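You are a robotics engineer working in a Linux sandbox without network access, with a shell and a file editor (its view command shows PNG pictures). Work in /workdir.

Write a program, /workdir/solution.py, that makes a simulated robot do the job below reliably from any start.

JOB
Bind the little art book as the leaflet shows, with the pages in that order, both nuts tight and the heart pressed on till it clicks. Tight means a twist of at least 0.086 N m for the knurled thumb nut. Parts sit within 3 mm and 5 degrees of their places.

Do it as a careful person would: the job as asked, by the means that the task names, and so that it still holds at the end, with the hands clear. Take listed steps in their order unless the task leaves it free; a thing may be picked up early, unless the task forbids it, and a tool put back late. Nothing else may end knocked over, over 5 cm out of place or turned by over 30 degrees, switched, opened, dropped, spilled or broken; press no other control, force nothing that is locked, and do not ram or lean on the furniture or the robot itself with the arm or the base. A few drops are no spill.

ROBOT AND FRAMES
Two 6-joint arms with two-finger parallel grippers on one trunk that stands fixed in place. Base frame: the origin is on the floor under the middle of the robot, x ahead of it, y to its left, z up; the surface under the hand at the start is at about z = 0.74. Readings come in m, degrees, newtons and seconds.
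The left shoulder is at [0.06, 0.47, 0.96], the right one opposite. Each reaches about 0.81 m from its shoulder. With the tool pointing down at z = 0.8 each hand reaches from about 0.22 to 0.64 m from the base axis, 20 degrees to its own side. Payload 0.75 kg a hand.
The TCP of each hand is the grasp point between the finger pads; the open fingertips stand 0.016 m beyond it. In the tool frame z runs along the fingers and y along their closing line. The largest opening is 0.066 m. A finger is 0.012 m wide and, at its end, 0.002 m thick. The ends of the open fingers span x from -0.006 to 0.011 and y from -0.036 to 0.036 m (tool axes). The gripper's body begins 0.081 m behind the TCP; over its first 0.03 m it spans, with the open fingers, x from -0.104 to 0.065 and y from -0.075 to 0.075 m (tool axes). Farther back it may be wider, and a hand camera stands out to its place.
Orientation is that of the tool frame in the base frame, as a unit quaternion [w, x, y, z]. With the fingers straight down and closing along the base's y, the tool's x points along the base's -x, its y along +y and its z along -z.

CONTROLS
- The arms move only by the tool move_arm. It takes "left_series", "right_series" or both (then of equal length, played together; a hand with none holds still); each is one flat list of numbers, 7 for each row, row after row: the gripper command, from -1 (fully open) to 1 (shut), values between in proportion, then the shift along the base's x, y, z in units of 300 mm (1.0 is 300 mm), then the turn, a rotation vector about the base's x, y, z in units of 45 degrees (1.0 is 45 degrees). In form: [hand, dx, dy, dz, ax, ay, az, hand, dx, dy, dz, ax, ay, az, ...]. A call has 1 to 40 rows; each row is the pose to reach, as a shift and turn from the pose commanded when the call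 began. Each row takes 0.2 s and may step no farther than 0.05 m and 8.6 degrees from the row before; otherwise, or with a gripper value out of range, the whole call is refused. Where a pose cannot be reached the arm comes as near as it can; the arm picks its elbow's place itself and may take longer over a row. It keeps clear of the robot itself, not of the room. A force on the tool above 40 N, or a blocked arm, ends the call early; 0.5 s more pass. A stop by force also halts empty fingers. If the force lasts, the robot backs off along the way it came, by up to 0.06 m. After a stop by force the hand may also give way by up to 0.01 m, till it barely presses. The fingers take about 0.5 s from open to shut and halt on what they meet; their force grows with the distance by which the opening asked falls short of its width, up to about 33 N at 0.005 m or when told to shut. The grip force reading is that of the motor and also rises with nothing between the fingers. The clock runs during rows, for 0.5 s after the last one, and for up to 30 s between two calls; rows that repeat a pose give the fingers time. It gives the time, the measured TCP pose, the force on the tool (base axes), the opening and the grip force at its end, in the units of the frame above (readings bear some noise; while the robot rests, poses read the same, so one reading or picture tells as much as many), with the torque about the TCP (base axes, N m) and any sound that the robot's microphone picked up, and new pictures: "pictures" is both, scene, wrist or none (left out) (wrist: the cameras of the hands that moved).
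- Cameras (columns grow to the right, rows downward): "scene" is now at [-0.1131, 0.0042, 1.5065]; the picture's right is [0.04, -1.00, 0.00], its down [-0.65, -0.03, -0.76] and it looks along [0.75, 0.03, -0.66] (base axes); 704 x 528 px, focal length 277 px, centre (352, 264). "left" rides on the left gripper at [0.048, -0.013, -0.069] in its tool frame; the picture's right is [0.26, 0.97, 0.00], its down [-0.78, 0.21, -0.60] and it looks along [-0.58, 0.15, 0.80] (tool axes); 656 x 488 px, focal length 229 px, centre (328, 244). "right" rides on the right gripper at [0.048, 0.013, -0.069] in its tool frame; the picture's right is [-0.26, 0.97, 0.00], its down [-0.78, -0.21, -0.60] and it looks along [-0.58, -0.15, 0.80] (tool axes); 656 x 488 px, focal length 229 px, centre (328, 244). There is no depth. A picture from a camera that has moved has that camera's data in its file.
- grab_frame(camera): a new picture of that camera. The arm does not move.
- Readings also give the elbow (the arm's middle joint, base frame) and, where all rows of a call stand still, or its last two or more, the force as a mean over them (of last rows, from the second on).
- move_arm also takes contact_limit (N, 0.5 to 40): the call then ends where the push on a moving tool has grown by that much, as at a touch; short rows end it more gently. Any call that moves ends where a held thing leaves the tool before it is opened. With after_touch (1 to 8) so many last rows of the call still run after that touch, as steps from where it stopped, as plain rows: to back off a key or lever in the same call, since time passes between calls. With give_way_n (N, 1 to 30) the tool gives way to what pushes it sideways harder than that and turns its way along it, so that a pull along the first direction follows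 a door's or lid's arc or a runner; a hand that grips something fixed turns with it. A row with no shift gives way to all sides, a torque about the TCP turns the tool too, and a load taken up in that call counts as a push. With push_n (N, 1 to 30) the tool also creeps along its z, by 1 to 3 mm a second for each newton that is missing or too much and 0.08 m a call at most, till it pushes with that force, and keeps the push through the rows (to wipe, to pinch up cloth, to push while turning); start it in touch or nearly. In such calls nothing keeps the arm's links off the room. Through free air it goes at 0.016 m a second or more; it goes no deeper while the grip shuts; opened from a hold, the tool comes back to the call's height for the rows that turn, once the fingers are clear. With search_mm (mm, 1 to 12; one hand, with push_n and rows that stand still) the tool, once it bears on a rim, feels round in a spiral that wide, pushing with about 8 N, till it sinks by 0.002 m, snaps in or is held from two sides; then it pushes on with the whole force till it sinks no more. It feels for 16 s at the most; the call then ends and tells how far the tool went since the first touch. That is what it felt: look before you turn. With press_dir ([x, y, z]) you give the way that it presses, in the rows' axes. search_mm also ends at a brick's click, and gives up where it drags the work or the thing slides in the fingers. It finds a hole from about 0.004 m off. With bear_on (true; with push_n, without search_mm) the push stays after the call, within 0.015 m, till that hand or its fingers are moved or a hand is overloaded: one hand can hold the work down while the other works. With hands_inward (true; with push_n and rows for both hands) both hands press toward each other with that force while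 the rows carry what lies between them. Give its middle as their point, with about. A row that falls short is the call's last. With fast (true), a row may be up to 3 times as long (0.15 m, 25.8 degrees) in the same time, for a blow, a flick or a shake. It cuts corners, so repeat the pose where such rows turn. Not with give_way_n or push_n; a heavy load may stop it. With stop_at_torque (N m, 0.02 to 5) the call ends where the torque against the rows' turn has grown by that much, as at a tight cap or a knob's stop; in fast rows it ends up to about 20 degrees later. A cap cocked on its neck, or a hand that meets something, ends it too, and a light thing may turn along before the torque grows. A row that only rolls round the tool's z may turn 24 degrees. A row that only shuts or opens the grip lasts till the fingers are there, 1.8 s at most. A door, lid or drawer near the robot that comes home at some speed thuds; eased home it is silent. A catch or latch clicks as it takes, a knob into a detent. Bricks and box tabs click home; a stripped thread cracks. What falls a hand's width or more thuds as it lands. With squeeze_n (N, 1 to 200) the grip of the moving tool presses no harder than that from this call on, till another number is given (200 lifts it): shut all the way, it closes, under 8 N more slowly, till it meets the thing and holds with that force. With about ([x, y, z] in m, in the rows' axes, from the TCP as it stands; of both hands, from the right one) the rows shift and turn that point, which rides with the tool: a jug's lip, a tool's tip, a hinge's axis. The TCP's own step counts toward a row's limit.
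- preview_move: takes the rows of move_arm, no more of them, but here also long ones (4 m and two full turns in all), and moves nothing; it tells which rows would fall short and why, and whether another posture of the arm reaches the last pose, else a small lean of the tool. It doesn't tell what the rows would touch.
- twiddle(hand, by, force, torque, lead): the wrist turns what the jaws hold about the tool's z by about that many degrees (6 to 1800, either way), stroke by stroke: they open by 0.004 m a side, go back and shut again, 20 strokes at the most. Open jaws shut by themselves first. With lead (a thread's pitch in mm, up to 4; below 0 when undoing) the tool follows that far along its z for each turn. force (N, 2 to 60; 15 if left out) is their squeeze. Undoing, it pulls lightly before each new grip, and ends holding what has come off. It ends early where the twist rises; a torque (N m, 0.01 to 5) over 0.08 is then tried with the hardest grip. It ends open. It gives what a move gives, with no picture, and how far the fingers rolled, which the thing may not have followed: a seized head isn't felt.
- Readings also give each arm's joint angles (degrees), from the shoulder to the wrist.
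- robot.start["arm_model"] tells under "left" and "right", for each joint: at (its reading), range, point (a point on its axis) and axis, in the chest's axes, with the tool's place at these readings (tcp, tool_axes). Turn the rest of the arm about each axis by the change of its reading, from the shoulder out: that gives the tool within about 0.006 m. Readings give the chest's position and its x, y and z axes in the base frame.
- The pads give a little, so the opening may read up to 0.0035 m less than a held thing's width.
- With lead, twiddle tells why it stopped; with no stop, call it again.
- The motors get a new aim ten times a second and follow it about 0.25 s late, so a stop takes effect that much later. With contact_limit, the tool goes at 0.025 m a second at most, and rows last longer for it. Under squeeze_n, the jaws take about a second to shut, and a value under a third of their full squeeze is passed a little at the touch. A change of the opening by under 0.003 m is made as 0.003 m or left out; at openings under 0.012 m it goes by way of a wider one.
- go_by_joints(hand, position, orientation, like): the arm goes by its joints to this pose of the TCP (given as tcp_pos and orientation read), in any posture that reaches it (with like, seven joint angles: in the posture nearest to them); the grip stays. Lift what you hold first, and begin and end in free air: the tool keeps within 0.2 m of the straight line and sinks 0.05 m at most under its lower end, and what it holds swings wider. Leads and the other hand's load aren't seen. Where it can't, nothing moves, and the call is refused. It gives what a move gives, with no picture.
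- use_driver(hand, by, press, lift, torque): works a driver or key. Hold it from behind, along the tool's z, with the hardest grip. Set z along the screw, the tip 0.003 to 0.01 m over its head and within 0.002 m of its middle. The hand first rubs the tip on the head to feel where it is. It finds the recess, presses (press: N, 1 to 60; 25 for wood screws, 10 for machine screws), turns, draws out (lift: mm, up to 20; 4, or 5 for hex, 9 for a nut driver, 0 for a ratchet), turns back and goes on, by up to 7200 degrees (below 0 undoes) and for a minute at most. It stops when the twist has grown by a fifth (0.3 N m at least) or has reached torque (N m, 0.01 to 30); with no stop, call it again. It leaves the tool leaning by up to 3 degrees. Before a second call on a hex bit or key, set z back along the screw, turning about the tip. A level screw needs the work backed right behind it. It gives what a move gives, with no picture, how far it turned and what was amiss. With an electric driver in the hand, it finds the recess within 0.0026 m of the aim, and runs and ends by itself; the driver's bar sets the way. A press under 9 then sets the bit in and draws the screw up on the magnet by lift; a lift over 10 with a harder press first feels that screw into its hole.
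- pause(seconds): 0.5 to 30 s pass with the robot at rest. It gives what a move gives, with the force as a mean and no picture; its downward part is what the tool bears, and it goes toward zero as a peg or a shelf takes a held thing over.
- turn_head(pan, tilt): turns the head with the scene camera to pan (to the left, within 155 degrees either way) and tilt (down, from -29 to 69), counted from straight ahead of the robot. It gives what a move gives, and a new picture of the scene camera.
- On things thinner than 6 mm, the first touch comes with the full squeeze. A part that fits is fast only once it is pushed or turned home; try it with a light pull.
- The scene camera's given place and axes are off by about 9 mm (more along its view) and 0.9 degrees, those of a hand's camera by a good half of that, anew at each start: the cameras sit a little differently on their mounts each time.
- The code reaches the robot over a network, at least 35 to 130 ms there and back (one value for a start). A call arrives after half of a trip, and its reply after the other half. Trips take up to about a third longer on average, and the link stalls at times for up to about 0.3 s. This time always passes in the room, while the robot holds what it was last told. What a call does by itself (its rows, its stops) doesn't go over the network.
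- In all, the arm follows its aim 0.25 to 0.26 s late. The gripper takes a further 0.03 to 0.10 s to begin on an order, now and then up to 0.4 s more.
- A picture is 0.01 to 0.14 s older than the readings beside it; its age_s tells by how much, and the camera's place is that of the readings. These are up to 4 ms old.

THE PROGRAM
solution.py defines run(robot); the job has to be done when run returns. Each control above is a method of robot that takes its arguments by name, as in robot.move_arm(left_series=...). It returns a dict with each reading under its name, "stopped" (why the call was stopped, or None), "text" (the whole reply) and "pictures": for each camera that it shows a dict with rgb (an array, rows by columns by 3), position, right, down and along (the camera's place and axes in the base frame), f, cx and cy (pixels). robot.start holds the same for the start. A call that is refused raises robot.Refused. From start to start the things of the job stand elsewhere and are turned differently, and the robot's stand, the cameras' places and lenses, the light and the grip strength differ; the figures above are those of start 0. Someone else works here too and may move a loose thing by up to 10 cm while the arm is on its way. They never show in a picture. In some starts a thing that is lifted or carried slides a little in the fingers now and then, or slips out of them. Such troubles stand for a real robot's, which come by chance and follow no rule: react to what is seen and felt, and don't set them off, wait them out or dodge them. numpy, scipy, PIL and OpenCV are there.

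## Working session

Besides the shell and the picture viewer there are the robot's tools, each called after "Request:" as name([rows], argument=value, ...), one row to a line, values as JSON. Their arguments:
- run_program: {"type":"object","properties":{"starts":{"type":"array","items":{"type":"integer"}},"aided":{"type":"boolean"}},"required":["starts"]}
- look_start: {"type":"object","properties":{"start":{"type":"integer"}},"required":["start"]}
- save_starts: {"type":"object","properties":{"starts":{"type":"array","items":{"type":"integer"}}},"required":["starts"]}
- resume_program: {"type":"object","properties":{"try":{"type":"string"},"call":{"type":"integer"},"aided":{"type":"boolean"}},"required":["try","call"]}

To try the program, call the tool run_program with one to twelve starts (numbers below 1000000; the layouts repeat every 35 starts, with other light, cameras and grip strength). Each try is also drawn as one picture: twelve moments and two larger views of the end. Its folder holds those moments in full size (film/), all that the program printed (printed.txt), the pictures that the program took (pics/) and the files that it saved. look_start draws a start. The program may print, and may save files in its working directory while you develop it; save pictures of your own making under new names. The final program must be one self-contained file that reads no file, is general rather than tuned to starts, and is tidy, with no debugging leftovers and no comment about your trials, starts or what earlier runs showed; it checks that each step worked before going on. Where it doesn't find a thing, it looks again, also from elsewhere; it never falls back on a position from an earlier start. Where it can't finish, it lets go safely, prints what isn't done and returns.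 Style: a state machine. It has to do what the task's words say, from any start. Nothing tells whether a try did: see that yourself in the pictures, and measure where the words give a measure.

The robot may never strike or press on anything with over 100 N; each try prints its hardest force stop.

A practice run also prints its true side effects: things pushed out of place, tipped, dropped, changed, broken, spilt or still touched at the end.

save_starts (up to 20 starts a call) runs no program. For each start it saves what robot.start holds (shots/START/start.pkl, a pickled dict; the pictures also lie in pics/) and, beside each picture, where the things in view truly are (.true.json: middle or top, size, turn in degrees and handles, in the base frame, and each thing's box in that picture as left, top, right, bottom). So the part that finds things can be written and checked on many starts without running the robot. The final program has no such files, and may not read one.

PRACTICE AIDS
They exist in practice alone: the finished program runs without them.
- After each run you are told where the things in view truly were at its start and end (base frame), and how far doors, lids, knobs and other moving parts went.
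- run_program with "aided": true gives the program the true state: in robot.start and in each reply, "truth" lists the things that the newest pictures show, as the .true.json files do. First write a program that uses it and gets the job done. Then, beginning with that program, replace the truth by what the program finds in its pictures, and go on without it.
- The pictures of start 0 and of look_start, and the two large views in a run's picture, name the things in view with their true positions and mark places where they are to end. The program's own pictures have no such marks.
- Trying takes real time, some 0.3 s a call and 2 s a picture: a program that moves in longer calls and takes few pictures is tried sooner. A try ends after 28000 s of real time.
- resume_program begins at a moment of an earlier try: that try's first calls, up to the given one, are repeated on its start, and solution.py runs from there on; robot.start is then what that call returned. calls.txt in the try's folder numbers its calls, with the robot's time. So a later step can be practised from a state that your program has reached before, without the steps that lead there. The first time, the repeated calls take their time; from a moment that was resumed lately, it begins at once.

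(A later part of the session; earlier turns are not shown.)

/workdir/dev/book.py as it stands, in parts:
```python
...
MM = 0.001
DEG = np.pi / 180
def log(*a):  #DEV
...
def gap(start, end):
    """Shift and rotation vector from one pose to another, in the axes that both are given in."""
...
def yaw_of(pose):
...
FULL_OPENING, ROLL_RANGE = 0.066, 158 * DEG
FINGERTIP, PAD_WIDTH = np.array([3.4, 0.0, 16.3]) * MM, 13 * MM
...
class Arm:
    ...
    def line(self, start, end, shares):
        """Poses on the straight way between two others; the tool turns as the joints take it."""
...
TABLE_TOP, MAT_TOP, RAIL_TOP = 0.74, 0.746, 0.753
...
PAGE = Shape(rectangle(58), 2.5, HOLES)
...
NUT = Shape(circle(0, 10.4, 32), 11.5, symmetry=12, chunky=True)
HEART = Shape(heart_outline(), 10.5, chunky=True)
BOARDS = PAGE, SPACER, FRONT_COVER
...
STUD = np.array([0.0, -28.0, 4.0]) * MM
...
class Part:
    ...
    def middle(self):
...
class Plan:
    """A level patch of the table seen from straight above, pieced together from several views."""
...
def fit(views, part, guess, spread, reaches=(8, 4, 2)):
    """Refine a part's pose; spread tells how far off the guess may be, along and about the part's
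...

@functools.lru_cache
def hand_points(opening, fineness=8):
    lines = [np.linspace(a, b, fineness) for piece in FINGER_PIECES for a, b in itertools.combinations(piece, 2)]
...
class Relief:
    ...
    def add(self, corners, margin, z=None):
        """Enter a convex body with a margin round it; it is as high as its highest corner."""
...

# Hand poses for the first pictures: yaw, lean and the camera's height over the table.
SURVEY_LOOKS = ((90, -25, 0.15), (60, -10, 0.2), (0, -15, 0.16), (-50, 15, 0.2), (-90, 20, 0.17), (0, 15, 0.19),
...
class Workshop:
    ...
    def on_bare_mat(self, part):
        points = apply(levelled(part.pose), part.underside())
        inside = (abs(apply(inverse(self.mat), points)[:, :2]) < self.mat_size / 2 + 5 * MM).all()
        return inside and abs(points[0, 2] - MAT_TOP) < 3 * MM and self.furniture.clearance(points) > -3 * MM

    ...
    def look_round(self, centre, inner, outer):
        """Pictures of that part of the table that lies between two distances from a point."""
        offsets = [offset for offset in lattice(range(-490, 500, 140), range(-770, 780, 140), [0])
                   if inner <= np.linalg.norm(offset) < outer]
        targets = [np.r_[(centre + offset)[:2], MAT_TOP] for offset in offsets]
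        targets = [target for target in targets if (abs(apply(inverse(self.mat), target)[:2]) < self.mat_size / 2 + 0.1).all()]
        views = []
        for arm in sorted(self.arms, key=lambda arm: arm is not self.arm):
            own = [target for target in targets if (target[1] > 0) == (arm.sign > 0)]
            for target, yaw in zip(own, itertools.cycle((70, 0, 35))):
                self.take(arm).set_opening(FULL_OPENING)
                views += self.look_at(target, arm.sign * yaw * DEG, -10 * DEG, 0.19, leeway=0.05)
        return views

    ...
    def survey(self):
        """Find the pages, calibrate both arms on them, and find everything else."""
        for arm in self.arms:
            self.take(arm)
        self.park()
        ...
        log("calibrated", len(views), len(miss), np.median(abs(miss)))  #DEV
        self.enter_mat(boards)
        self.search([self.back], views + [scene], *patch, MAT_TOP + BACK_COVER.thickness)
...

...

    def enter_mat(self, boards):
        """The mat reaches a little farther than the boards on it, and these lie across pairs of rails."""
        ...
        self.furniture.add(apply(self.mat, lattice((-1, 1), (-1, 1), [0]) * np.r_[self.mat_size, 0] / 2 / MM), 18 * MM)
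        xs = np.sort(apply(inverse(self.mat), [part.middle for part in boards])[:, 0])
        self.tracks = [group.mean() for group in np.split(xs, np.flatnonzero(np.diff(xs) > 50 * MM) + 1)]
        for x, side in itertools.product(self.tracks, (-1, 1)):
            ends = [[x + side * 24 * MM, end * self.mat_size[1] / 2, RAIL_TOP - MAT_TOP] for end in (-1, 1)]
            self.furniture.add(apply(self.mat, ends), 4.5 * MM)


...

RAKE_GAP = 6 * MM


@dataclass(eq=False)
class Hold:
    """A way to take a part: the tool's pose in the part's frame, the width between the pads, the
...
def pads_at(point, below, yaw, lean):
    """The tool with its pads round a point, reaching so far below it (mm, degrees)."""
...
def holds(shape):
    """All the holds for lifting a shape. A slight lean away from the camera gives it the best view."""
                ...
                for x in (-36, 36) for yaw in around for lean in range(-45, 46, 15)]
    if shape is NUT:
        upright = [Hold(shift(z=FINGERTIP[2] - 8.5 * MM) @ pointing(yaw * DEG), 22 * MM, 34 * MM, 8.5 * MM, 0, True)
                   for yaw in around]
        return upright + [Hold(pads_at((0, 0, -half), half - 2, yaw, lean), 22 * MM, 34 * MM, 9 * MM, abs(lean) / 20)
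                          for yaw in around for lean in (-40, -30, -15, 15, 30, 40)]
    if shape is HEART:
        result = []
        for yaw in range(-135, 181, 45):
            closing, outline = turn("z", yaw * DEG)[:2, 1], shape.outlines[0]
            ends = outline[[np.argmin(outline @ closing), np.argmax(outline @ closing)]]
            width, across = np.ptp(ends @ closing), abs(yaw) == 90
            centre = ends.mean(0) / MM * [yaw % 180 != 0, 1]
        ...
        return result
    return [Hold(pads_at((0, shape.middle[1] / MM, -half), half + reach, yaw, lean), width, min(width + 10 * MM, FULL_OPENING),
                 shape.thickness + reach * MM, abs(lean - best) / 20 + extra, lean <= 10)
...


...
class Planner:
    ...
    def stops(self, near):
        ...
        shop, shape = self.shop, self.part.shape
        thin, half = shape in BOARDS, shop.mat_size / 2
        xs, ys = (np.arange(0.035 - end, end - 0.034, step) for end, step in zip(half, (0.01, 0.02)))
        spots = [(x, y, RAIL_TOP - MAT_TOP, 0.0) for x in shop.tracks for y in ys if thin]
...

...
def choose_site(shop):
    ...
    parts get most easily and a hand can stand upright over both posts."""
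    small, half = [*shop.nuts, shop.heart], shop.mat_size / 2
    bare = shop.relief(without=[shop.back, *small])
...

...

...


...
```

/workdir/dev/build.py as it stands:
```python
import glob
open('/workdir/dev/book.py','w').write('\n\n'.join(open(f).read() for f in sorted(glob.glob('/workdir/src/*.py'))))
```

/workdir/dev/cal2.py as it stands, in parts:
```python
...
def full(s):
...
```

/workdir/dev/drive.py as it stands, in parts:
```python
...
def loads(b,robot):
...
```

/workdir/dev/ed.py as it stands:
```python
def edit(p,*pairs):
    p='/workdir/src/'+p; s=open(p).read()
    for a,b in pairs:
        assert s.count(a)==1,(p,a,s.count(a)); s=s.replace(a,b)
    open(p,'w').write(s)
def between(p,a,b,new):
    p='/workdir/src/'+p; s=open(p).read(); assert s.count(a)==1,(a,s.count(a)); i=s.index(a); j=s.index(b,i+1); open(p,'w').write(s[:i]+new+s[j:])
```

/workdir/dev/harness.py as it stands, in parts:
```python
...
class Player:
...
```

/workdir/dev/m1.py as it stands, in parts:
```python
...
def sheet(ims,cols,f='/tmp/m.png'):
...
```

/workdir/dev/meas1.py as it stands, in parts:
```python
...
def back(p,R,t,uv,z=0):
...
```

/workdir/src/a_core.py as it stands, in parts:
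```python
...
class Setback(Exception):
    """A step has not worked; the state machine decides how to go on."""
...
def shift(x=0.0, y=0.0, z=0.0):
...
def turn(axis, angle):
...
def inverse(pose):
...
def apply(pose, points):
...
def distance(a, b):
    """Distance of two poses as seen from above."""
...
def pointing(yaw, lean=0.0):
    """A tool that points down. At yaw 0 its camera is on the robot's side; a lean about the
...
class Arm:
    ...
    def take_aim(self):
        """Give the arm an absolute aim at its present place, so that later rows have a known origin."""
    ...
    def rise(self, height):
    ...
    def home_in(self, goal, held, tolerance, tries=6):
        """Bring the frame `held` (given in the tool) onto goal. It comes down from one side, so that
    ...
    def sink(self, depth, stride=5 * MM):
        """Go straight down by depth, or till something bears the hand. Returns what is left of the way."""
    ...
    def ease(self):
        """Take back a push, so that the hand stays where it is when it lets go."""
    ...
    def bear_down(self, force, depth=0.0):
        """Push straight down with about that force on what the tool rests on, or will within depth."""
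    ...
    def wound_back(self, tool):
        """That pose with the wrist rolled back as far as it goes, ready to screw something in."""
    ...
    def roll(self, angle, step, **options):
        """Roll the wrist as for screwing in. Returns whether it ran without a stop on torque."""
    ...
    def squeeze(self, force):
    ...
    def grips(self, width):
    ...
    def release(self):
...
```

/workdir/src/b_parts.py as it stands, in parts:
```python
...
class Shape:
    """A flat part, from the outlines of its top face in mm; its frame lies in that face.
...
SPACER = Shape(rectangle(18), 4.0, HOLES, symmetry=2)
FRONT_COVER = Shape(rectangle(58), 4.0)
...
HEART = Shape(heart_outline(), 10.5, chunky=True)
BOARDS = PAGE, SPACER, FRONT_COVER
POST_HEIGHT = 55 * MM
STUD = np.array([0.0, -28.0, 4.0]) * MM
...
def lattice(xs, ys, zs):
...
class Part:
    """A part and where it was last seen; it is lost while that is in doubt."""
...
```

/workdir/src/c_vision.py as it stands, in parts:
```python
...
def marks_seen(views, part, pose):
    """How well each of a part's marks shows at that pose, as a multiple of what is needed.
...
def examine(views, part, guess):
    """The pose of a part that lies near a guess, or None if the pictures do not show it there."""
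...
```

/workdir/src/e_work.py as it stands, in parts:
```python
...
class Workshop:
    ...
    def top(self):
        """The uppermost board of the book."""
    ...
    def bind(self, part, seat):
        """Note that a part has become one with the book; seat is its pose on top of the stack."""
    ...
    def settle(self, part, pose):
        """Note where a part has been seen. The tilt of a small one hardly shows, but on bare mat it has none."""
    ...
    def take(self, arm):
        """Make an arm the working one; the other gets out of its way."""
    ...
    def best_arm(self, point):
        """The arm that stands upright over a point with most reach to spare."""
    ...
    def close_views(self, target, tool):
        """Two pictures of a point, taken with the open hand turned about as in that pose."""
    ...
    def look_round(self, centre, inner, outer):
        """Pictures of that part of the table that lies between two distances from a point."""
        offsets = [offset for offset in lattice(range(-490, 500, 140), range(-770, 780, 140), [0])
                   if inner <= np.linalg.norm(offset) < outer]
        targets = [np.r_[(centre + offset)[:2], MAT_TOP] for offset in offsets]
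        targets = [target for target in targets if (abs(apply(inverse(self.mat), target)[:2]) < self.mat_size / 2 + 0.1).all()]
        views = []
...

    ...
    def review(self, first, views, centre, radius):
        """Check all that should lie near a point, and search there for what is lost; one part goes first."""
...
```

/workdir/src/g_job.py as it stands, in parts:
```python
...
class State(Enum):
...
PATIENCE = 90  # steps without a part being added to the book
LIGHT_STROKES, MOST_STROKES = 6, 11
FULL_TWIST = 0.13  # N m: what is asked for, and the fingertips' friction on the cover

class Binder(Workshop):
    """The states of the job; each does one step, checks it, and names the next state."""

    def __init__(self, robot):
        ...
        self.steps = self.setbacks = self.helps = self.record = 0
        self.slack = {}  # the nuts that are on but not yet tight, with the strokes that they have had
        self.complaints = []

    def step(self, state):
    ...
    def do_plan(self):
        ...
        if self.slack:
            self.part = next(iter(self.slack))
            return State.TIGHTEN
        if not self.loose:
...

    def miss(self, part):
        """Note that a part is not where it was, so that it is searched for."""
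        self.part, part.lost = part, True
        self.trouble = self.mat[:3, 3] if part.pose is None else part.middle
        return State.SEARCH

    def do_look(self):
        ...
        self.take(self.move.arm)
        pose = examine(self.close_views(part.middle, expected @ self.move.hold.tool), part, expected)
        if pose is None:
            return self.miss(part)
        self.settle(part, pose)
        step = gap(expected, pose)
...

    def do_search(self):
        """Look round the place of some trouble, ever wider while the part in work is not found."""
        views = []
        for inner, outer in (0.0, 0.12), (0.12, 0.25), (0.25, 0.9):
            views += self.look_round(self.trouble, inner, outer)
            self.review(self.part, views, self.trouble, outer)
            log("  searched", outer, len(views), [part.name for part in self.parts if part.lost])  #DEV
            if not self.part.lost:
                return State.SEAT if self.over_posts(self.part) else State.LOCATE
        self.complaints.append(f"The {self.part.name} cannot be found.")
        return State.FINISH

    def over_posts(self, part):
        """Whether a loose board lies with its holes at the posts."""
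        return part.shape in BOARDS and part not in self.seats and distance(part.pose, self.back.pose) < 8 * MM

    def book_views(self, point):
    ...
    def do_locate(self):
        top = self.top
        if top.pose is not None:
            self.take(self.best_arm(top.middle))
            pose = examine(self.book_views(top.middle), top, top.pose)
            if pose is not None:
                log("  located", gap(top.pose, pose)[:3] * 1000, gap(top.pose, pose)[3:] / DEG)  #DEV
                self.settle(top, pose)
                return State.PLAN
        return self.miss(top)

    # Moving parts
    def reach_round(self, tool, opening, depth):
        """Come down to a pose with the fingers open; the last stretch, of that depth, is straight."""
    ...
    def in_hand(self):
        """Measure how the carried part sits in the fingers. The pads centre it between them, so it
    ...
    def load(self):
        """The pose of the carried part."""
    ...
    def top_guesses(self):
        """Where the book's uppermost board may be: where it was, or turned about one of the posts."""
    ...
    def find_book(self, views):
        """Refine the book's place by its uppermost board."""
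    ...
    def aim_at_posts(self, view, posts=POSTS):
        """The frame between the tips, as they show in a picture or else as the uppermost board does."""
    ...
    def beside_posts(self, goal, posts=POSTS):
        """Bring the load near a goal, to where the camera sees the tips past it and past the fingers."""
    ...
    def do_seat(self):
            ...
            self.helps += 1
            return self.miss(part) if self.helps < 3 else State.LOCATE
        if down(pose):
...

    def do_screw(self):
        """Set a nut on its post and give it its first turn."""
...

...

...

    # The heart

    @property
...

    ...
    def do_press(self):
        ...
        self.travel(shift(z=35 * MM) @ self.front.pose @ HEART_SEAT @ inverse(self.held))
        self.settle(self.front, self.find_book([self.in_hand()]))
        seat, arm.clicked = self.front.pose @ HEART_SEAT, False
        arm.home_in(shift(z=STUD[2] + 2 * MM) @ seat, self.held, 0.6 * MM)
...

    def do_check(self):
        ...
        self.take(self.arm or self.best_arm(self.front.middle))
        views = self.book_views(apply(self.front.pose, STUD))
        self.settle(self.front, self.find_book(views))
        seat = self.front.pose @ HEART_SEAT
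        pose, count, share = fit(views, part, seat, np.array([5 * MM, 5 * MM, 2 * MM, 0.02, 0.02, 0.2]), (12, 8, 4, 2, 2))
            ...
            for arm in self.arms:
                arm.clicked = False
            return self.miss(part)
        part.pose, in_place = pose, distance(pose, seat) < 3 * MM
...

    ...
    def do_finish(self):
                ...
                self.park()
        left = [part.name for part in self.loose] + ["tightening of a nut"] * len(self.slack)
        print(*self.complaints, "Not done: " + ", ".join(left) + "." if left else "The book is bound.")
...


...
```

```bash
cd /workdir; cat > /tmp/e2.py <<'EOF'
from ed import *
between('g_job.py','LIGHT_STROKES, MOST_STROKES = 6, 11','class Binder','''# How far a held part may slide (mm) and swivel (degrees), along and about the tool's axes.
PLAY = {PAGE: (3, 0.25, 3, 0.6, 3, 0.6), NUT: (1.5, 0.25, 0.5, 0.05, 0.05, 0.05), HEART: (2, 0.25, 1, 0.6, 1.2, 3.5)}
# Where a nut is tried on its post (mm, along the tool's x and y); the first is surely beside the hole.
PROBES = (0, 5), (0, 0), (2.2, 0), (-2.2, 0), (1.1, 2), (-1.1, -2), (-1.1, 2), (1.1, -2), (4.4, 0), (-4.4, 0)
# A nut runs free for six turns and is seated after seven; it takes more where the thread catches late.
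FREE_RUN, SEATED, MOST_TURNS = 2200 * DEG, 2560 * DEG, 3600 * DEG
FULL_TWIST = 0.18  # N m: what is asked for, plus the friction of the wrist and of the fingertips on the cover


''')
edit('g_job.py',
('''        self.slack = {}  # the nuts that are on but not yet tight, with the strokes that they have had
''','''        self.slack = None  # the nut that is on but not yet tight
        self.turned = dict.fromkeys(self.nuts, 0.0)
'''),
('''            self.part = next(iter(self.slack))
''','''            self.part = self.slack
'''),
('''["tightening of a nut"] * len(self.slack)''','''["tightening of a nut"] * bool(self.slack)'''),
('''        self.settle(self.front, self.find_book([self.in_hand()]))
''','''        self.find_book([self.in_hand()])
'''),
('''        views = self.book_views(apply(self.front.pose, STUD))
        self.settle(self.front, self.find_book(views))
''','''        views = self.book_views(apply(self.front.pose, STUD))
        self.find_book(views)
'''))
between('g_job.py','    def do_screw(self):','    # The heart\n','''    def feel_for_tip(self, goal):
        """Touch the post with the nut, here and there round a goal, till it sinks over the tip."""
        arm, rim = self.arm, None
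        for x, y in PROBES:
            aside = (goal @ inverse(self.held))[:2, :2] @ [x * MM, y * MM]
            arm.home_in(shift(*aside, 2.5 * MM) @ goal, self.held, 0.6 * MM, tries=3)
            arm.sink(7 * MM, 1.5 * MM)
            height = gap(goal, self.load)[2]
            log("  probe", x, y, (goal @ inverse(self.held))[:3, :3].T @ gap(goal, self.load)[:3] * [1000, 1000, -1000], arm.preload * 1000, arm.force)  #DEV
            if height < (-2.5 * MM if rim is None else rim - 3.8 * MM):
                raise Setback("the nut has missed the post")
            if rim is not None and height < rim - 1.2 * MM:
                return
            rim = height if rim is None else min(rim, height)
            arm.rise(8 * MM)
        raise Setback("the nut does not go over the post")

    def mount(self, nut):
        """Note that a nut is on the free post."""
        self.bind(nut, shift(*self.free_post) @ shift(z=NUT.thickness + 4 * MM))
        self.slack, self.carried = nut, None

    def do_screw(self):
        """Set a nut on its post and give it its first turn."""
        part, arm, post = self.part, self.arm, self.free_post
        seat = shift(*post) @ shift(z=NUT.thickness)
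        over = inverse(self.tips) @ arm.wound_back(self.tips @ seat @ inverse(self.held)) @ self.held
        self.beside_posts(self.tips @ over, post[None])
        self.feel_for_tip(self.aim_at_posts(self.in_hand(), post[None]) @ over)
        arm.ease()
        self.mount(part)
        self.turned[part] = 0.0
        self.light_stroke()
        log("  started", gap(self.tips @ over, self.load)[:3] * 1000)  #DEV
        arm.release()
        arm.rise(30 * MM)
        return State.PLAN

    def find_nut(self):
        """Find the nut in work on its post. Returns the point of the cover under it, or None if it has come off."""
        part = self.part
        views = self.close_views(part.middle, self.arm.wound_back(part.pose @ holds(NUT)[0].tool))
        self.find_book(views)
        pose, count, share = fit(views, part, part.pose, np.array([0.7 * MM, 0.7 * MM, 2 * MM, 1e-4, 1e-4, 1e-4]), (6, 4, 2, 2))
        log("  nut", count, share, (inverse(self.front.pose) @ pose)[:3, 3] * 1000, round(self.turned[part] / DEG))  #DEV
        if count < 12 or share < 0.4 or distance(pose, part.pose) > 2.5 * MM or min(marks_seen(views, part, pose)) < 1:
            pose = part.pose if part.on_posts else None
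        return None if pose is None else np.r_[pose[:2, 3], self.front.pose[2, 3]]

    def do_tighten(self):
        """One stroke of the wrist: a light one while the nut runs free, a firm one near its seat."""
        part, hold, free = self.part, holds(NUT)[0], self.turned[self.part] < FREE_RUN
        arm = self.take(self.best_arm(part.middle))
        foot = self.find_nut()
        if foot is None:
            self.slack = None
            del self.seats[part]
            return self.miss(part)
        tool = shift(*foot) @ shift(z=FINGERTIP[2] + (5.5 if free else 1.5) * MM) @ pointing(0)
        part.on_posts = False
        self.reach_round(arm.wound_back(tool), hold.opening, 4 * MM)
        arm.squeeze(200)
        if not arm.grips(hold.width):
            raise Setback("the nut is not between the fingers")
        part.on_posts = True
        if free:
            self.light_stroke()
        elif self.firm_stroke():
            self.slack = None
        elif self.turned[part] > MOST_TURNS:
            self.slack = None
            self.complaints.append("A nut is down, but has not been felt to be tight.")
        self.seats[part][2, 3] = self.seats[self.front][2, 3] + NUT.thickness + 4 * MM * max(0, 1 - self.turned[part] / SEATED)
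        arm.release()
        self.dev_nut("released")  #DEV
        arm.rise(30 * MM)
        return State.PLAN if self.slack else State.LOCATE

    def light_stroke(self):
        """Turn the nut as far as the wrist goes, following it down its thread."""
        arm, before = self.arm, self.arm.roll_left
        arm.roll(before, 12 * DEG, push_n=6, stop_at_torque=0.08)
        self.turned[self.part] += before - arm.roll_left
        arm.take_aim()

    def firm_stroke(self):
        """Hold the book down with the fingertips and turn on, bit by bit. Returns whether the nut is
        tight: it has had all its turns, and withstands the full twist while the pads slip round it."""
        arm, part, twists = self.arm, self.part, []
        arm.bear_down(22, 1.5 * MM)
        self.dev_nut("gripped")  #DEV
        while arm.roll_left > 15 * DEG and (self.turned[part] < SEATED or len(twists) < 4):
            angle = min(arm.roll_left, 45 * DEG if self.turned[part] < SEATED - 180 * DEG else 15 * DEG)
            arm.bear_down(22)
            arm.roll(angle, 5 * DEG)
            self.turned[part] += angle
            twists.append(arm.twist)
            log("  firm", round(self.turned[part] / DEG), arm.twist, arm.force, arm.opening * 1000, arm.tool[:3, 3] * 1000)  #DEV
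        self.dev_nut("turned")  #DEV
        arm.bear_down(0)
        return self.turned[part] >= SEATED and np.mean(twists[-4:]) > FULL_TWIST

    def dev_nut(self, tag):  #DEV
        arm = self.arm  #DEV
        if "truth" not in self.robot.start or self.turned[self.part] < FREE_RUN - 400 * DEG:  #DEV
            return  #DEV
        if getattr(self, "dev_away", None) != arm.side:  #DEV
            self.dev_away = arm.side  #DEV
            self.robot.turn_head(pan=150, tilt=0)  #DEV
            self.robot.grab_frame(camera=[a.side for a in self.arms if a is not arm][0])  #DEV
        t = self.robot.grab_frame(camera=arm.side).get("truth", [])  #DEV
        log("  truth", tag, [(x["name"][:5], x["yaw"], round(x["centre"][2] * 1000, 1), round(np.hypot(*(x["centre"][:2] - arm.tool[:2, 3])) * 1000)) for x in t if "front" in x["name"] or "nut" in x["name"]])  #DEV

''')
edit('g_job.py',
('''        self.part, part.lost = part, True
        self.trouble''','''        self.part, self.clues, part.lost = part, list(views), True
        self.trouble'''),
('''    def miss(self, part):
        """Note that a part is not where it was, so that it is searched for."""''','''    def miss(self, part, views=()):
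        """Note that a part is not where some pictures should show it, so that it is searched for."""'''),
('''        self.complaints = []
''','''        self.complaints, self.clues = [], []
'''),
('''        pose = examine(self.close_views(part.middle, expected @ self.move.hold.tool), part, expected)
        if pose is None:
            return self.miss(part)
''','''        views = self.close_views(part.middle, expected @ self.move.hold.tool)
        pose = examine(views, part, expected)
        if pose is None:
            return self.miss(part, views)
'''),
('''        views = []
        for inner, outer in (0.0, 0.12), (0.12, 0.25), (0.25, 0.9):
            views += self.look_round(self.trouble, inner, outer)
            self.review(self.part, views, self.trouble, outer)
''','''        part, views, self.clues = self.part, self.clues, []
        for inner, outer in (0.0, 0.12), (0.12, 0.25), (0.25, 0.9):
            views += self.look_round(self.trouble, inner, outer)
            self.review(part, views, self.trouble, outer)
'''),
('''            if not self.part.lost:
                return State.SEAT if self.over_posts(self.part) else State.LOCATE
        self.complaints.append(f"The {self.part.name} cannot be found.")
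        return State.FINISH

    def over_posts(self, part):
        """Whether a loose board lies with its holes at the posts."""
        return part.shape in BOARDS and part not in self.seats and distance(part.pose, self.back.pose) < 8 * MM
''','''            if part.lost:
                continue
            if self.over_post(part):
                self.mount(part)
                part.on_posts = True
            return State.SEAT if self.over_posts(part) else State.LOCATE
        self.complaints.append(f"The {part.name} cannot be found.")
        return State.FINISH

    def over_posts(self, part):
        """Whether a loose board lies with its holes at the posts."""
        return part.shape in BOARDS and part not in self.seats and distance(part.pose, self.back.pose) < 8 * MM

    def over_post(self, part):
        """Whether a loose nut stands with its hole at the free post."""
        return (part.shape is NUT and part not in self.seats and self.top is self.front
                and distance(part.pose, self.back.pose @ shift(*self.free_post)) < 3 * MM)
'''),
('''        top = self.top
        if top.pose is not None:
            self.take(self.best_arm(top.middle))
            pose = examine(self.book_views(top.middle), top, top.pose)
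            if pose is not None:
                log("  located", gap(top.pose, pose)[:3] * 1000, gap(top.pose, pose)[3:] / DEG)  #DEV
                self.settle(top, pose)
                return State.PLAN
        return self.miss(top)
''','''        top = self.top
        self.take(self.best_arm(top.middle))
        views = self.book_views(top.middle)
        for guess in self.top_guesses():
            if (pose := examine(views, top, guess)) is not None:
                log("  located", gap(top.pose, pose)[:3] * 1000, gap(top.pose, pose)[3:] / DEG)  #DEV
                self.settle(top, pose)
                return State.PLAN
        return self.miss(top, views)
'''),
('''            return self.miss(part) if self.helps < 3 else State.LOCATE''','''            return self.miss(part, views) if self.helps < 3 else State.LOCATE'''),
('''                arm.clicked = False
            return self.miss(part)''','''                arm.clicked = False
            return self.miss(part, views)'''),
)
edit('e_work.py',
('''        offsets = [offset for offset in lattice(range(-490, 500, 140), range(-770, 780, 140), [0])
                   if inner <= np.linalg.norm(offset) < outer]
        targets = [np.r_[(centre + offset)[:2], MAT_TOP] for offset in offsets]
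''','''        offsets = [offset for offset in [np.zeros(3), *lattice(range(-490, 500, 140), range(-770, 780, 140), [0])]
                   if inner <= np.linalg.norm(offset) < outer]
        targets = [np.r_[(centre + offset)[:2], MAT_TOP if offset.any() else min(centre[2], MAT_TOP + 60 * MM)]
                   for offset in offsets]
'''))
EOF
PYTHONPATH=$PYTHONPATH:dev python3 /tmp/e2.py; python3 dev/build.py; grep -n "def do_search" -A22 src/g_job.py
```

```text
140:    def do_search(self):
141-        """Look round the place of some trouble, ever wider while the part in work is not found."""
142-        part, views, self.clues = self.part, self.clues, []
143-        for inner, outer in (0.0, 0.12), (0.12, 0.25), (0.25, 0.9):
144-            views += self.look_round(self.trouble, inner, outer)
145-            self.review(part, views, self.trouble, outer)
146-            log("  searched", outer, len(views), [part.name for part in self.parts if part.lost])  #DEV
147-            if part.lost:
148-                continue
149-            if self.over_post(part):
150-                self.mount(part)
151-                part.on_posts = True
152-            return State.SEAT if self.over_posts(part) else State.LOCATE
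153-        self.complaints.append(f"The {part.name} cannot be found.")
154-        return State.FINISH
155-
156-    def over_posts(self, part):
157-        """Whether a loose board lies with its holes at the posts."""
158-        return part.shape in BOARDS and part not in self.seats and distance(part.pose, self.back.pose) < 8 * MM
159-
160-    def over_post(self, part):
161-        """Whether a loose nut stands with its hole at the free post."""
162-        return (part.shape is NUT and part not in self.seats and self.top is self.front
```

```bash
cd /workdir; cat > /tmp/e3.py <<'EOF'
from ed import *
edit('g_job.py',
('''        top = self.top
        self.take(self.best_arm(top.middle))
''','''        top = self.top
        if top.pose is None:
            return self.miss(top)
        self.take(self.best_arm(top.middle))
'''),
('''        arm.ease()
        self.mount(part)
''','''        self.mount(part)
'''),
('''FREE_RUN, SEATED, MOST_TURNS = 2200 * DEG,''','''FREE_RUN, SEATED, MOST_TURNS = 2260 * DEG,'''),
('''self.turned[self.part] < FREE_RUN
''','''self.turned[self.part] + 2 * ROLL_RANGE < FREE_RUN
'''))
edit('b_parts.py',
('''BOARDS = PAGE, SPACER, FRONT_COVER
''','''MAT = Shape([[-165, -400], [165, -400], [165, 400], [-165, 400]], 6.0, chunky=True)
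BOARDS = PAGE, SPACER, FRONT_COVER
'''))
EOF
PYTHONPATH=$PYTHONPATH:dev python3 /tmp/e3.py; python3 dev/build.py; cat > dev/u1.py <<'EOF'
# mat outline fit on recorded surveys
from v1 import *
import book,glob; book.log=lambda *a:None
from drive import loads
seen=set(); ims=[]
for d in sorted(glob.glob('/workdir/runs/038*'))+sorted(glob.glob('/workdir/runs/036*')):
    s=d.split('start')[1]
    if s in seen: continue
    seen.add(s); cks=pickle.load(open(d+'/ck.pkl','rb')); P=Player(d); P.base=0
    job,st=loads(cks[0][2],P)
    for a in job.arms: a.__dict__.setdefault('bias',np.zeros(3))
    V=list(views(job,P,0,cks[0][0]).values())
    out=[]
    for off in (0,7,-7):
        g=job.mat@shift(off*MM)
        p,c,sh=fit(V,Part('mat',MAT,('mat',)),g,np.array([10*MM,10*MM,.1*MM,1e-4,1e-4,.01]),(14,8,4,2))
        r=inverse(job.mat)@p; out+=[r[:2,3]*1000,round(yaw_of(r)/DEG,2),c,round(sh,2)]
    print(s,job.mat_size*1000,*[np.round(o,1) if isinstance(o,np.ndarray) else o for o in out])
    if len(ims)<4:
        pl=Plan(V,(.12,-.32),(.8,.62),MAT_TOP,.002); im=np.clip(pl.colours*110,0,255).astype(np.uint8)
        cv2.polylines(im,[np.round((apply(p,np.c_[MAT.outlines[0],np.zeros(4)])[:,:2]-pl.low)/.002).astype(np.int32)],True,(0,255,255)); ims.append(np.ascontiguousarray(im.transpose(1,0,2)[::-1,::-1]))
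sheet(ims,2)
EOF
cd dev; time python3 u1.py
```

```text
0 [762.72 304.17] [ -4.5 -12.1] 0.62 60 0.01 [ 15.  -13.9] 0.34 208 0.04 [-11.1 -12. ] 0.01 155 0.03
10 [761.55 303.74] [ 4.7 -9.5] 0.57 40 0.01 [ 17.  -11.1] -0.23 261 0.06 [-14.2  -9.6] 0.45 129 0.03
12 [762.09 303.99] [  7.6 -25.4] -2.57 135 0.03 [ 17.3 -34.2] -0.21 280 0.07 [-17.6 -38.1] 0.56 185 0.04
14 [761.91 303.92] [ -8.4 -31.3] -0.95 88 0.02 [ 15.6 -32.1] 0.13 259 0.05 [-16.8 -33.6] 0.01 222 0.05
15 [761.38 304.36] [  2.5 -29.9] -0.19 80 0.02 [ 13.4 -32.9] -0.12 281 0.06 [-10.8 -30.4] -0.78 157 0.04
16 [761.34 303.46] [  6.7 -36.1] 2.09 98 0.02 [ 17.5 -45.8] -0.2 366 0.08 [-11.7 -27.5] -0.64 156 0.03
19 [762.1  304.17] [12.8 -7.7] -1.25 342 0.07 [ 14.9 -10. ] -1.13 380 0.07 [-13.   -6.3] -0.09 251 0.05
3 [761.3  303.96] [-5.1 13.5] -1.27 77 0.02 [16.9 11.1] -0.46 262 0.05 [-15.9  13.4] 1.0 174 0.03
7 [761.54 304.37] [ 12.3 -20.5] -0.23 278 0.06 [ 14.7 -34.6] -1.13 261 0.06 [-13.9 -32. ] -0.07 182 0.04
9 [761.66 303.95] [ -1.  -18.3] 0.66 79 0.02 [ 16.9 -18.5] -0.05 268 0.06 [-15.7 -11.6] -1.7 141 0.03
1 [761.55 289.66] [ -6.1 -37.6] 0.23 104 0.02 [ 15.8 -35.7] -0.14 233 0.05 [-16.2 -35.5] -1.2 164 0.04
11 [762.1  304.36] [ -0.3 -42.7] 1.63 65 0.01 [ 14.4 -41.7] -0.77 204 0.04 [-17.5 -45.3] 0.67 174 0.03
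17 [761.14 289.62] [ 8.3 26.2] 1.59 87 0.02 [12.6 26.8] -0.03 236 0.05 [-12.6  24.4] -0.76 128 0.03
4 [761.92 304.44] [13.2 21.1] -0.05 435 0.09 [14.4 20.5] -0.18 409 0.09 [-15.6  15.9] 1.1 221 0.05
real	0m34.454s
user	0m34.192s
sys	0m0.435s
```

```bash
cd /workdir; sed -i 's/MAT = Shape(\[\[-165, -400\], \[165, -400\], \[165, 400\], \[-165, 400\]\]/MAT = Shape([[-400, -165], [400, -165], [400, 165], [-400, 165]]/' src/b_parts.py; python3 dev/build.py; cd dev; sed -i 's/g=job.mat@shift(off\*MM)/g=job.mat@shift(0,off*MM)/' u1.py; time python3 u1.py
```

```text
0 [762.72 304.17] [0.7 0.8] -0.12 4033 0.65 [0.7 0.8] -0.12 4023 0.65 [0.7 0.8] -0.12 4016 0.65
10 [761.55 303.74] [0.5 0.9] -0.15 3424 0.58 [0.5 0.9] -0.15 3429 0.58 [0.5 0.9] -0.15 3429 0.58
12 [762.09 303.99] [0.5 0.9] -0.14 4136 0.68 [0.5 0.9] -0.14 4132 0.68 [0.5 0.9] -0.14 4133 0.68
14 [761.91 303.92] [0.6 0.8] -0.14 4216 0.71 [0.6 0.8] -0.14 4212 0.71 [0.6 0.8] -0.14 4218 0.71
15 [761.38 304.36] [0.4 0.6] -0.14 3571 0.64 [0.4 0.6] -0.14 3569 0.64 [0.4 0.6] -0.14 3574 0.64
16 [761.34 303.46] [0.4 1. ] -0.12 3864 0.66 [0.4 1. ] -0.12 3862 0.66 [0.4 1. ] -0.12 3873 0.66
19 [762.1  304.17] [0.8 0.9] -0.15 3945 0.65 [0.8 0.9] -0.15 3953 0.65 [0.8 0.9] -0.15 3950 0.65
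3 [761.3  303.96] [0.5 0.7] -0.14 4089 0.68 [0.5 0.7] -0.14 4081 0.68 [0.5 0.7] -0.14 4083 0.68
7 [761.54 304.37] [0.4 0.7] -0.11 3623 0.64 [0.4 0.7] -0.11 3612 0.64 [0.4 0.7] -0.11 3608 0.64
9 [761.66 303.95] [0.4 0.8] -0.13 3767 0.66 [0.4 0.8] -0.13 3762 0.66 [0.4 0.8] -0.13 3765 0.66
1 [761.55 289.66] [0.5 8. ] -0.15 3961 0.67 [0.5 8. ] -0.15 3959 0.67 [0.5 8. ] -0.15 3939 0.67
11 [762.1  304.36] [0.5 0.9] -0.16 3731 0.59 [0.5 0.9] -0.16 3729 0.59 [0.5 0.9] -0.16 3726 0.59
17 [761.14 289.62] [0.4 8.1] -0.14 3412 0.58 [0.4 8.1] -0.14 3414 0.58 [0.4 8.1] -0.14 3409 0.58
4 [761.92 304.44] [0.4 0.8] -0.15 3824 0.69 [0.4 0.8] -0.15 3814 0.68 [0.4 0.8] -0.15 3825 0.69
real	0m34.617s
user	0m34.901s
sys	0m0.335s
```

View /tmp/m.png

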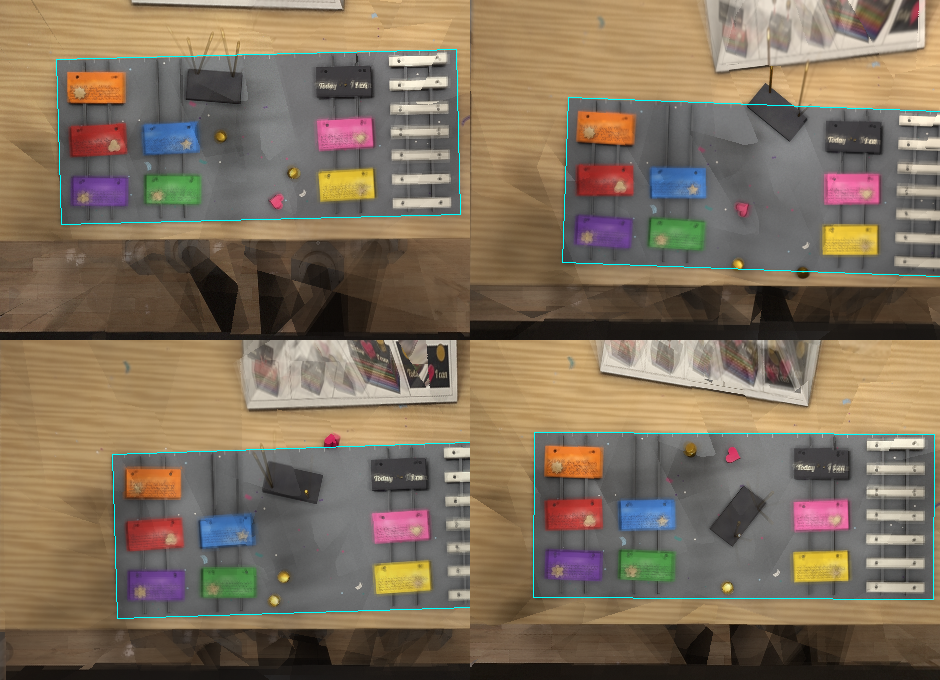

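```bash
cd /workdir; cat > /tmp/e4.py <<'EOF'
from ed import *
between('e_work.py','    def enter_mat(self, boards):','        xs = np.sort(','''    def enter_mat(self, boards, views):
        """The mat reaches a little farther than the boards on it, and these lie across pairs of rails."""
        yaw = np.angle(np.mean([np.exp(2j * (yaw_of(part.pose) + np.pi / 2)) for part in boards])) / 2 - np.pi / 2
        corners = apply(turn("z", -yaw), np.concatenate([apply(part.pose, part.corners()) for part in boards]))
        guess = turn("z", yaw) @ shift(*(corners.min(0) + corners.max(0))[:2] / 2, MAT_TOP)
        mat = Part("mat", MAT, ("mat",))
        self.mat, _, _ = fit(views, mat, guess, np.array([10 * MM, 10 * MM, 1e-5, 1e-5, 1e-5, 0.01]), (20, 14, 8, 4, 2))
        self.furniture.add(apply(self.mat, mat.corners()), 1.5 * MM, MAT_TOP)
''')
edit('e_work.py',
('self.enter_mat(boards)','self.enter_mat(boards, views)'),
('end * self.mat_size[1] / 2','end * WORK_AREA[1] / 2'),
('< self.mat_size / 2 + 0.1).all()]','< WORK_AREA / 2 + 0.1).all()]'),
('''        inside = (abs(apply(inverse(self.mat), points)[:, :2]) < self.mat_size / 2 + 5 * MM).all()
''','''        inside = (abs(apply(inverse(self.mat), points.mean(0))[:2]) < MAT.size / 2 - 4 * MM).all()
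'''),
('''# Hand poses for the first''','''WORK_AREA = MAT.size - np.array([38, 26]) * MM
# Hand poses for the first'''))
edit('f_plan.py',
('shop.mat_size / 2\n        xs','WORK_AREA / 2\n        xs'),
('[*shop.nuts, shop.heart], shop.mat_size / 2','[*shop.nuts, shop.heart], WORK_AREA / 2'))
between('f_plan.py','    if shape is NUT:\n        upright','    return [Hold(pads_at((0, shape.middle[1]','''    if shape is NUT:
        upright = [Hold(shift(z=FINGERTIP[2] - 8.5 * MM) @ pointing(yaw * DEG), 22 * MM, 34 * MM, 8.5 * MM, 0, True)
                   for yaw in around]
        return upright + [Hold(pads_at((0, 0, 0), depth, yaw, lean), 22 * MM, 34 * MM, depth * MM, abs(lean) / 20 + extra)
                          for yaw in around for lean in (-40, -30, -15, 0, 15, 30, 40) for depth, extra in GRASP_DEPTHS]
    if shape is HEART:
        return [Hold(pads_at(centre, depth - 1, yaw, lean), width, width + 12 * MM, (depth - 1) * MM,
                     abs(lean) / 20 + extra + (abs(yaw) != 90), abs(yaw) == 90 and abs(lean) <= 15 and not extra)
                for yaw in range(-135, 181, 45) for centre, width in [heart_grasp(yaw)]
                for lean in range(-45, 46, 5) for depth, extra in GRASP_DEPTHS]
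''')
edit('f_plan.py',
('''RAKE_GAP = 6 * MM
''','''RAKE_GAP = 6 * MM
GRASP_DEPTHS = (9.5, 0.0), (7.5, 1.0), (5.5, 2.5)  # how far the pads reach down a small part (mm), and the cost of it
'''),
('''@functools.lru_cache
def holds(shape):''','''def heart_grasp(yaw):
    """The point between the pads (mm) and their distance, where one of them is on a lobe of the
    heart, or on both, and the other on what lies opposite."""
    outline, (along, closing) = HEART.outlines[0], turn("z", yaw * DEG)[:2, :2].T
    lobe = outline[np.argmax(outline @ closing * np.sign(closing[1] + 0.01))]
    offset = lobe @ along * (yaw % 180 != 0)
    span = outline[abs(outline @ along - offset) < PAD_WIDTH / 2] @ closing
    return np.r_[offset * along + (span.min() + span.max()) / 2 * closing, 0] / MM, np.ptp(span)


@functools.lru_cache
def holds(shape):'''))
EOF
PYTHONPATH=$PYTHONPATH:dev python3 /tmp/e4.py; python3 dev/build.py; grep -n "mat_size" src/*.py; cd dev; cat > /tmp/h.py <<'EOF'
import sys; sys.path.insert(0,'/workdir/dev')
from book import *
ims=[]
for yaw in (90,0,45,135):
    im=np.full((300,300,3),255,np.uint8); P=lambda p:np.round(np.array(p)[...,:2]*[6000,-6000]+150).astype(np.int32)
    cv2.fillPoly(im,[P(HEART.outlines[0])],(120,80,220)); c,w=heart_grasp(yaw); a,cl=turn('z',yaw*DEG)[:2,:2].T
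    for s in(1,-1): cv2.line(im,tuple(P(c[:2]*MM+s*w/2*cl-a*.0065).tolist()),tuple(P(c[:2]*MM+s*w/2*cl+a*.0065).tolist()),(0,0,0),2)
    print(yaw,c,w); ims.append(im)
cv2.imwrite('/tmp/m.png',np.hstack(ims)); print(len(holds(NUT)),len(holds(HEART)))
EOF
python3 /tmp/h.py
```

```text
90 [0.         5.28282083 0.        ] 0.029658824404232287
0 [ 0.         -2.52815544  0.        ] 0.026818689110435827
45 [-4.4397362  -1.00765337  0.        ] 0.025678101301468404
135 [ 4.4397362  -1.00765337  0.        ] 0.025678101301468408
528 456
```

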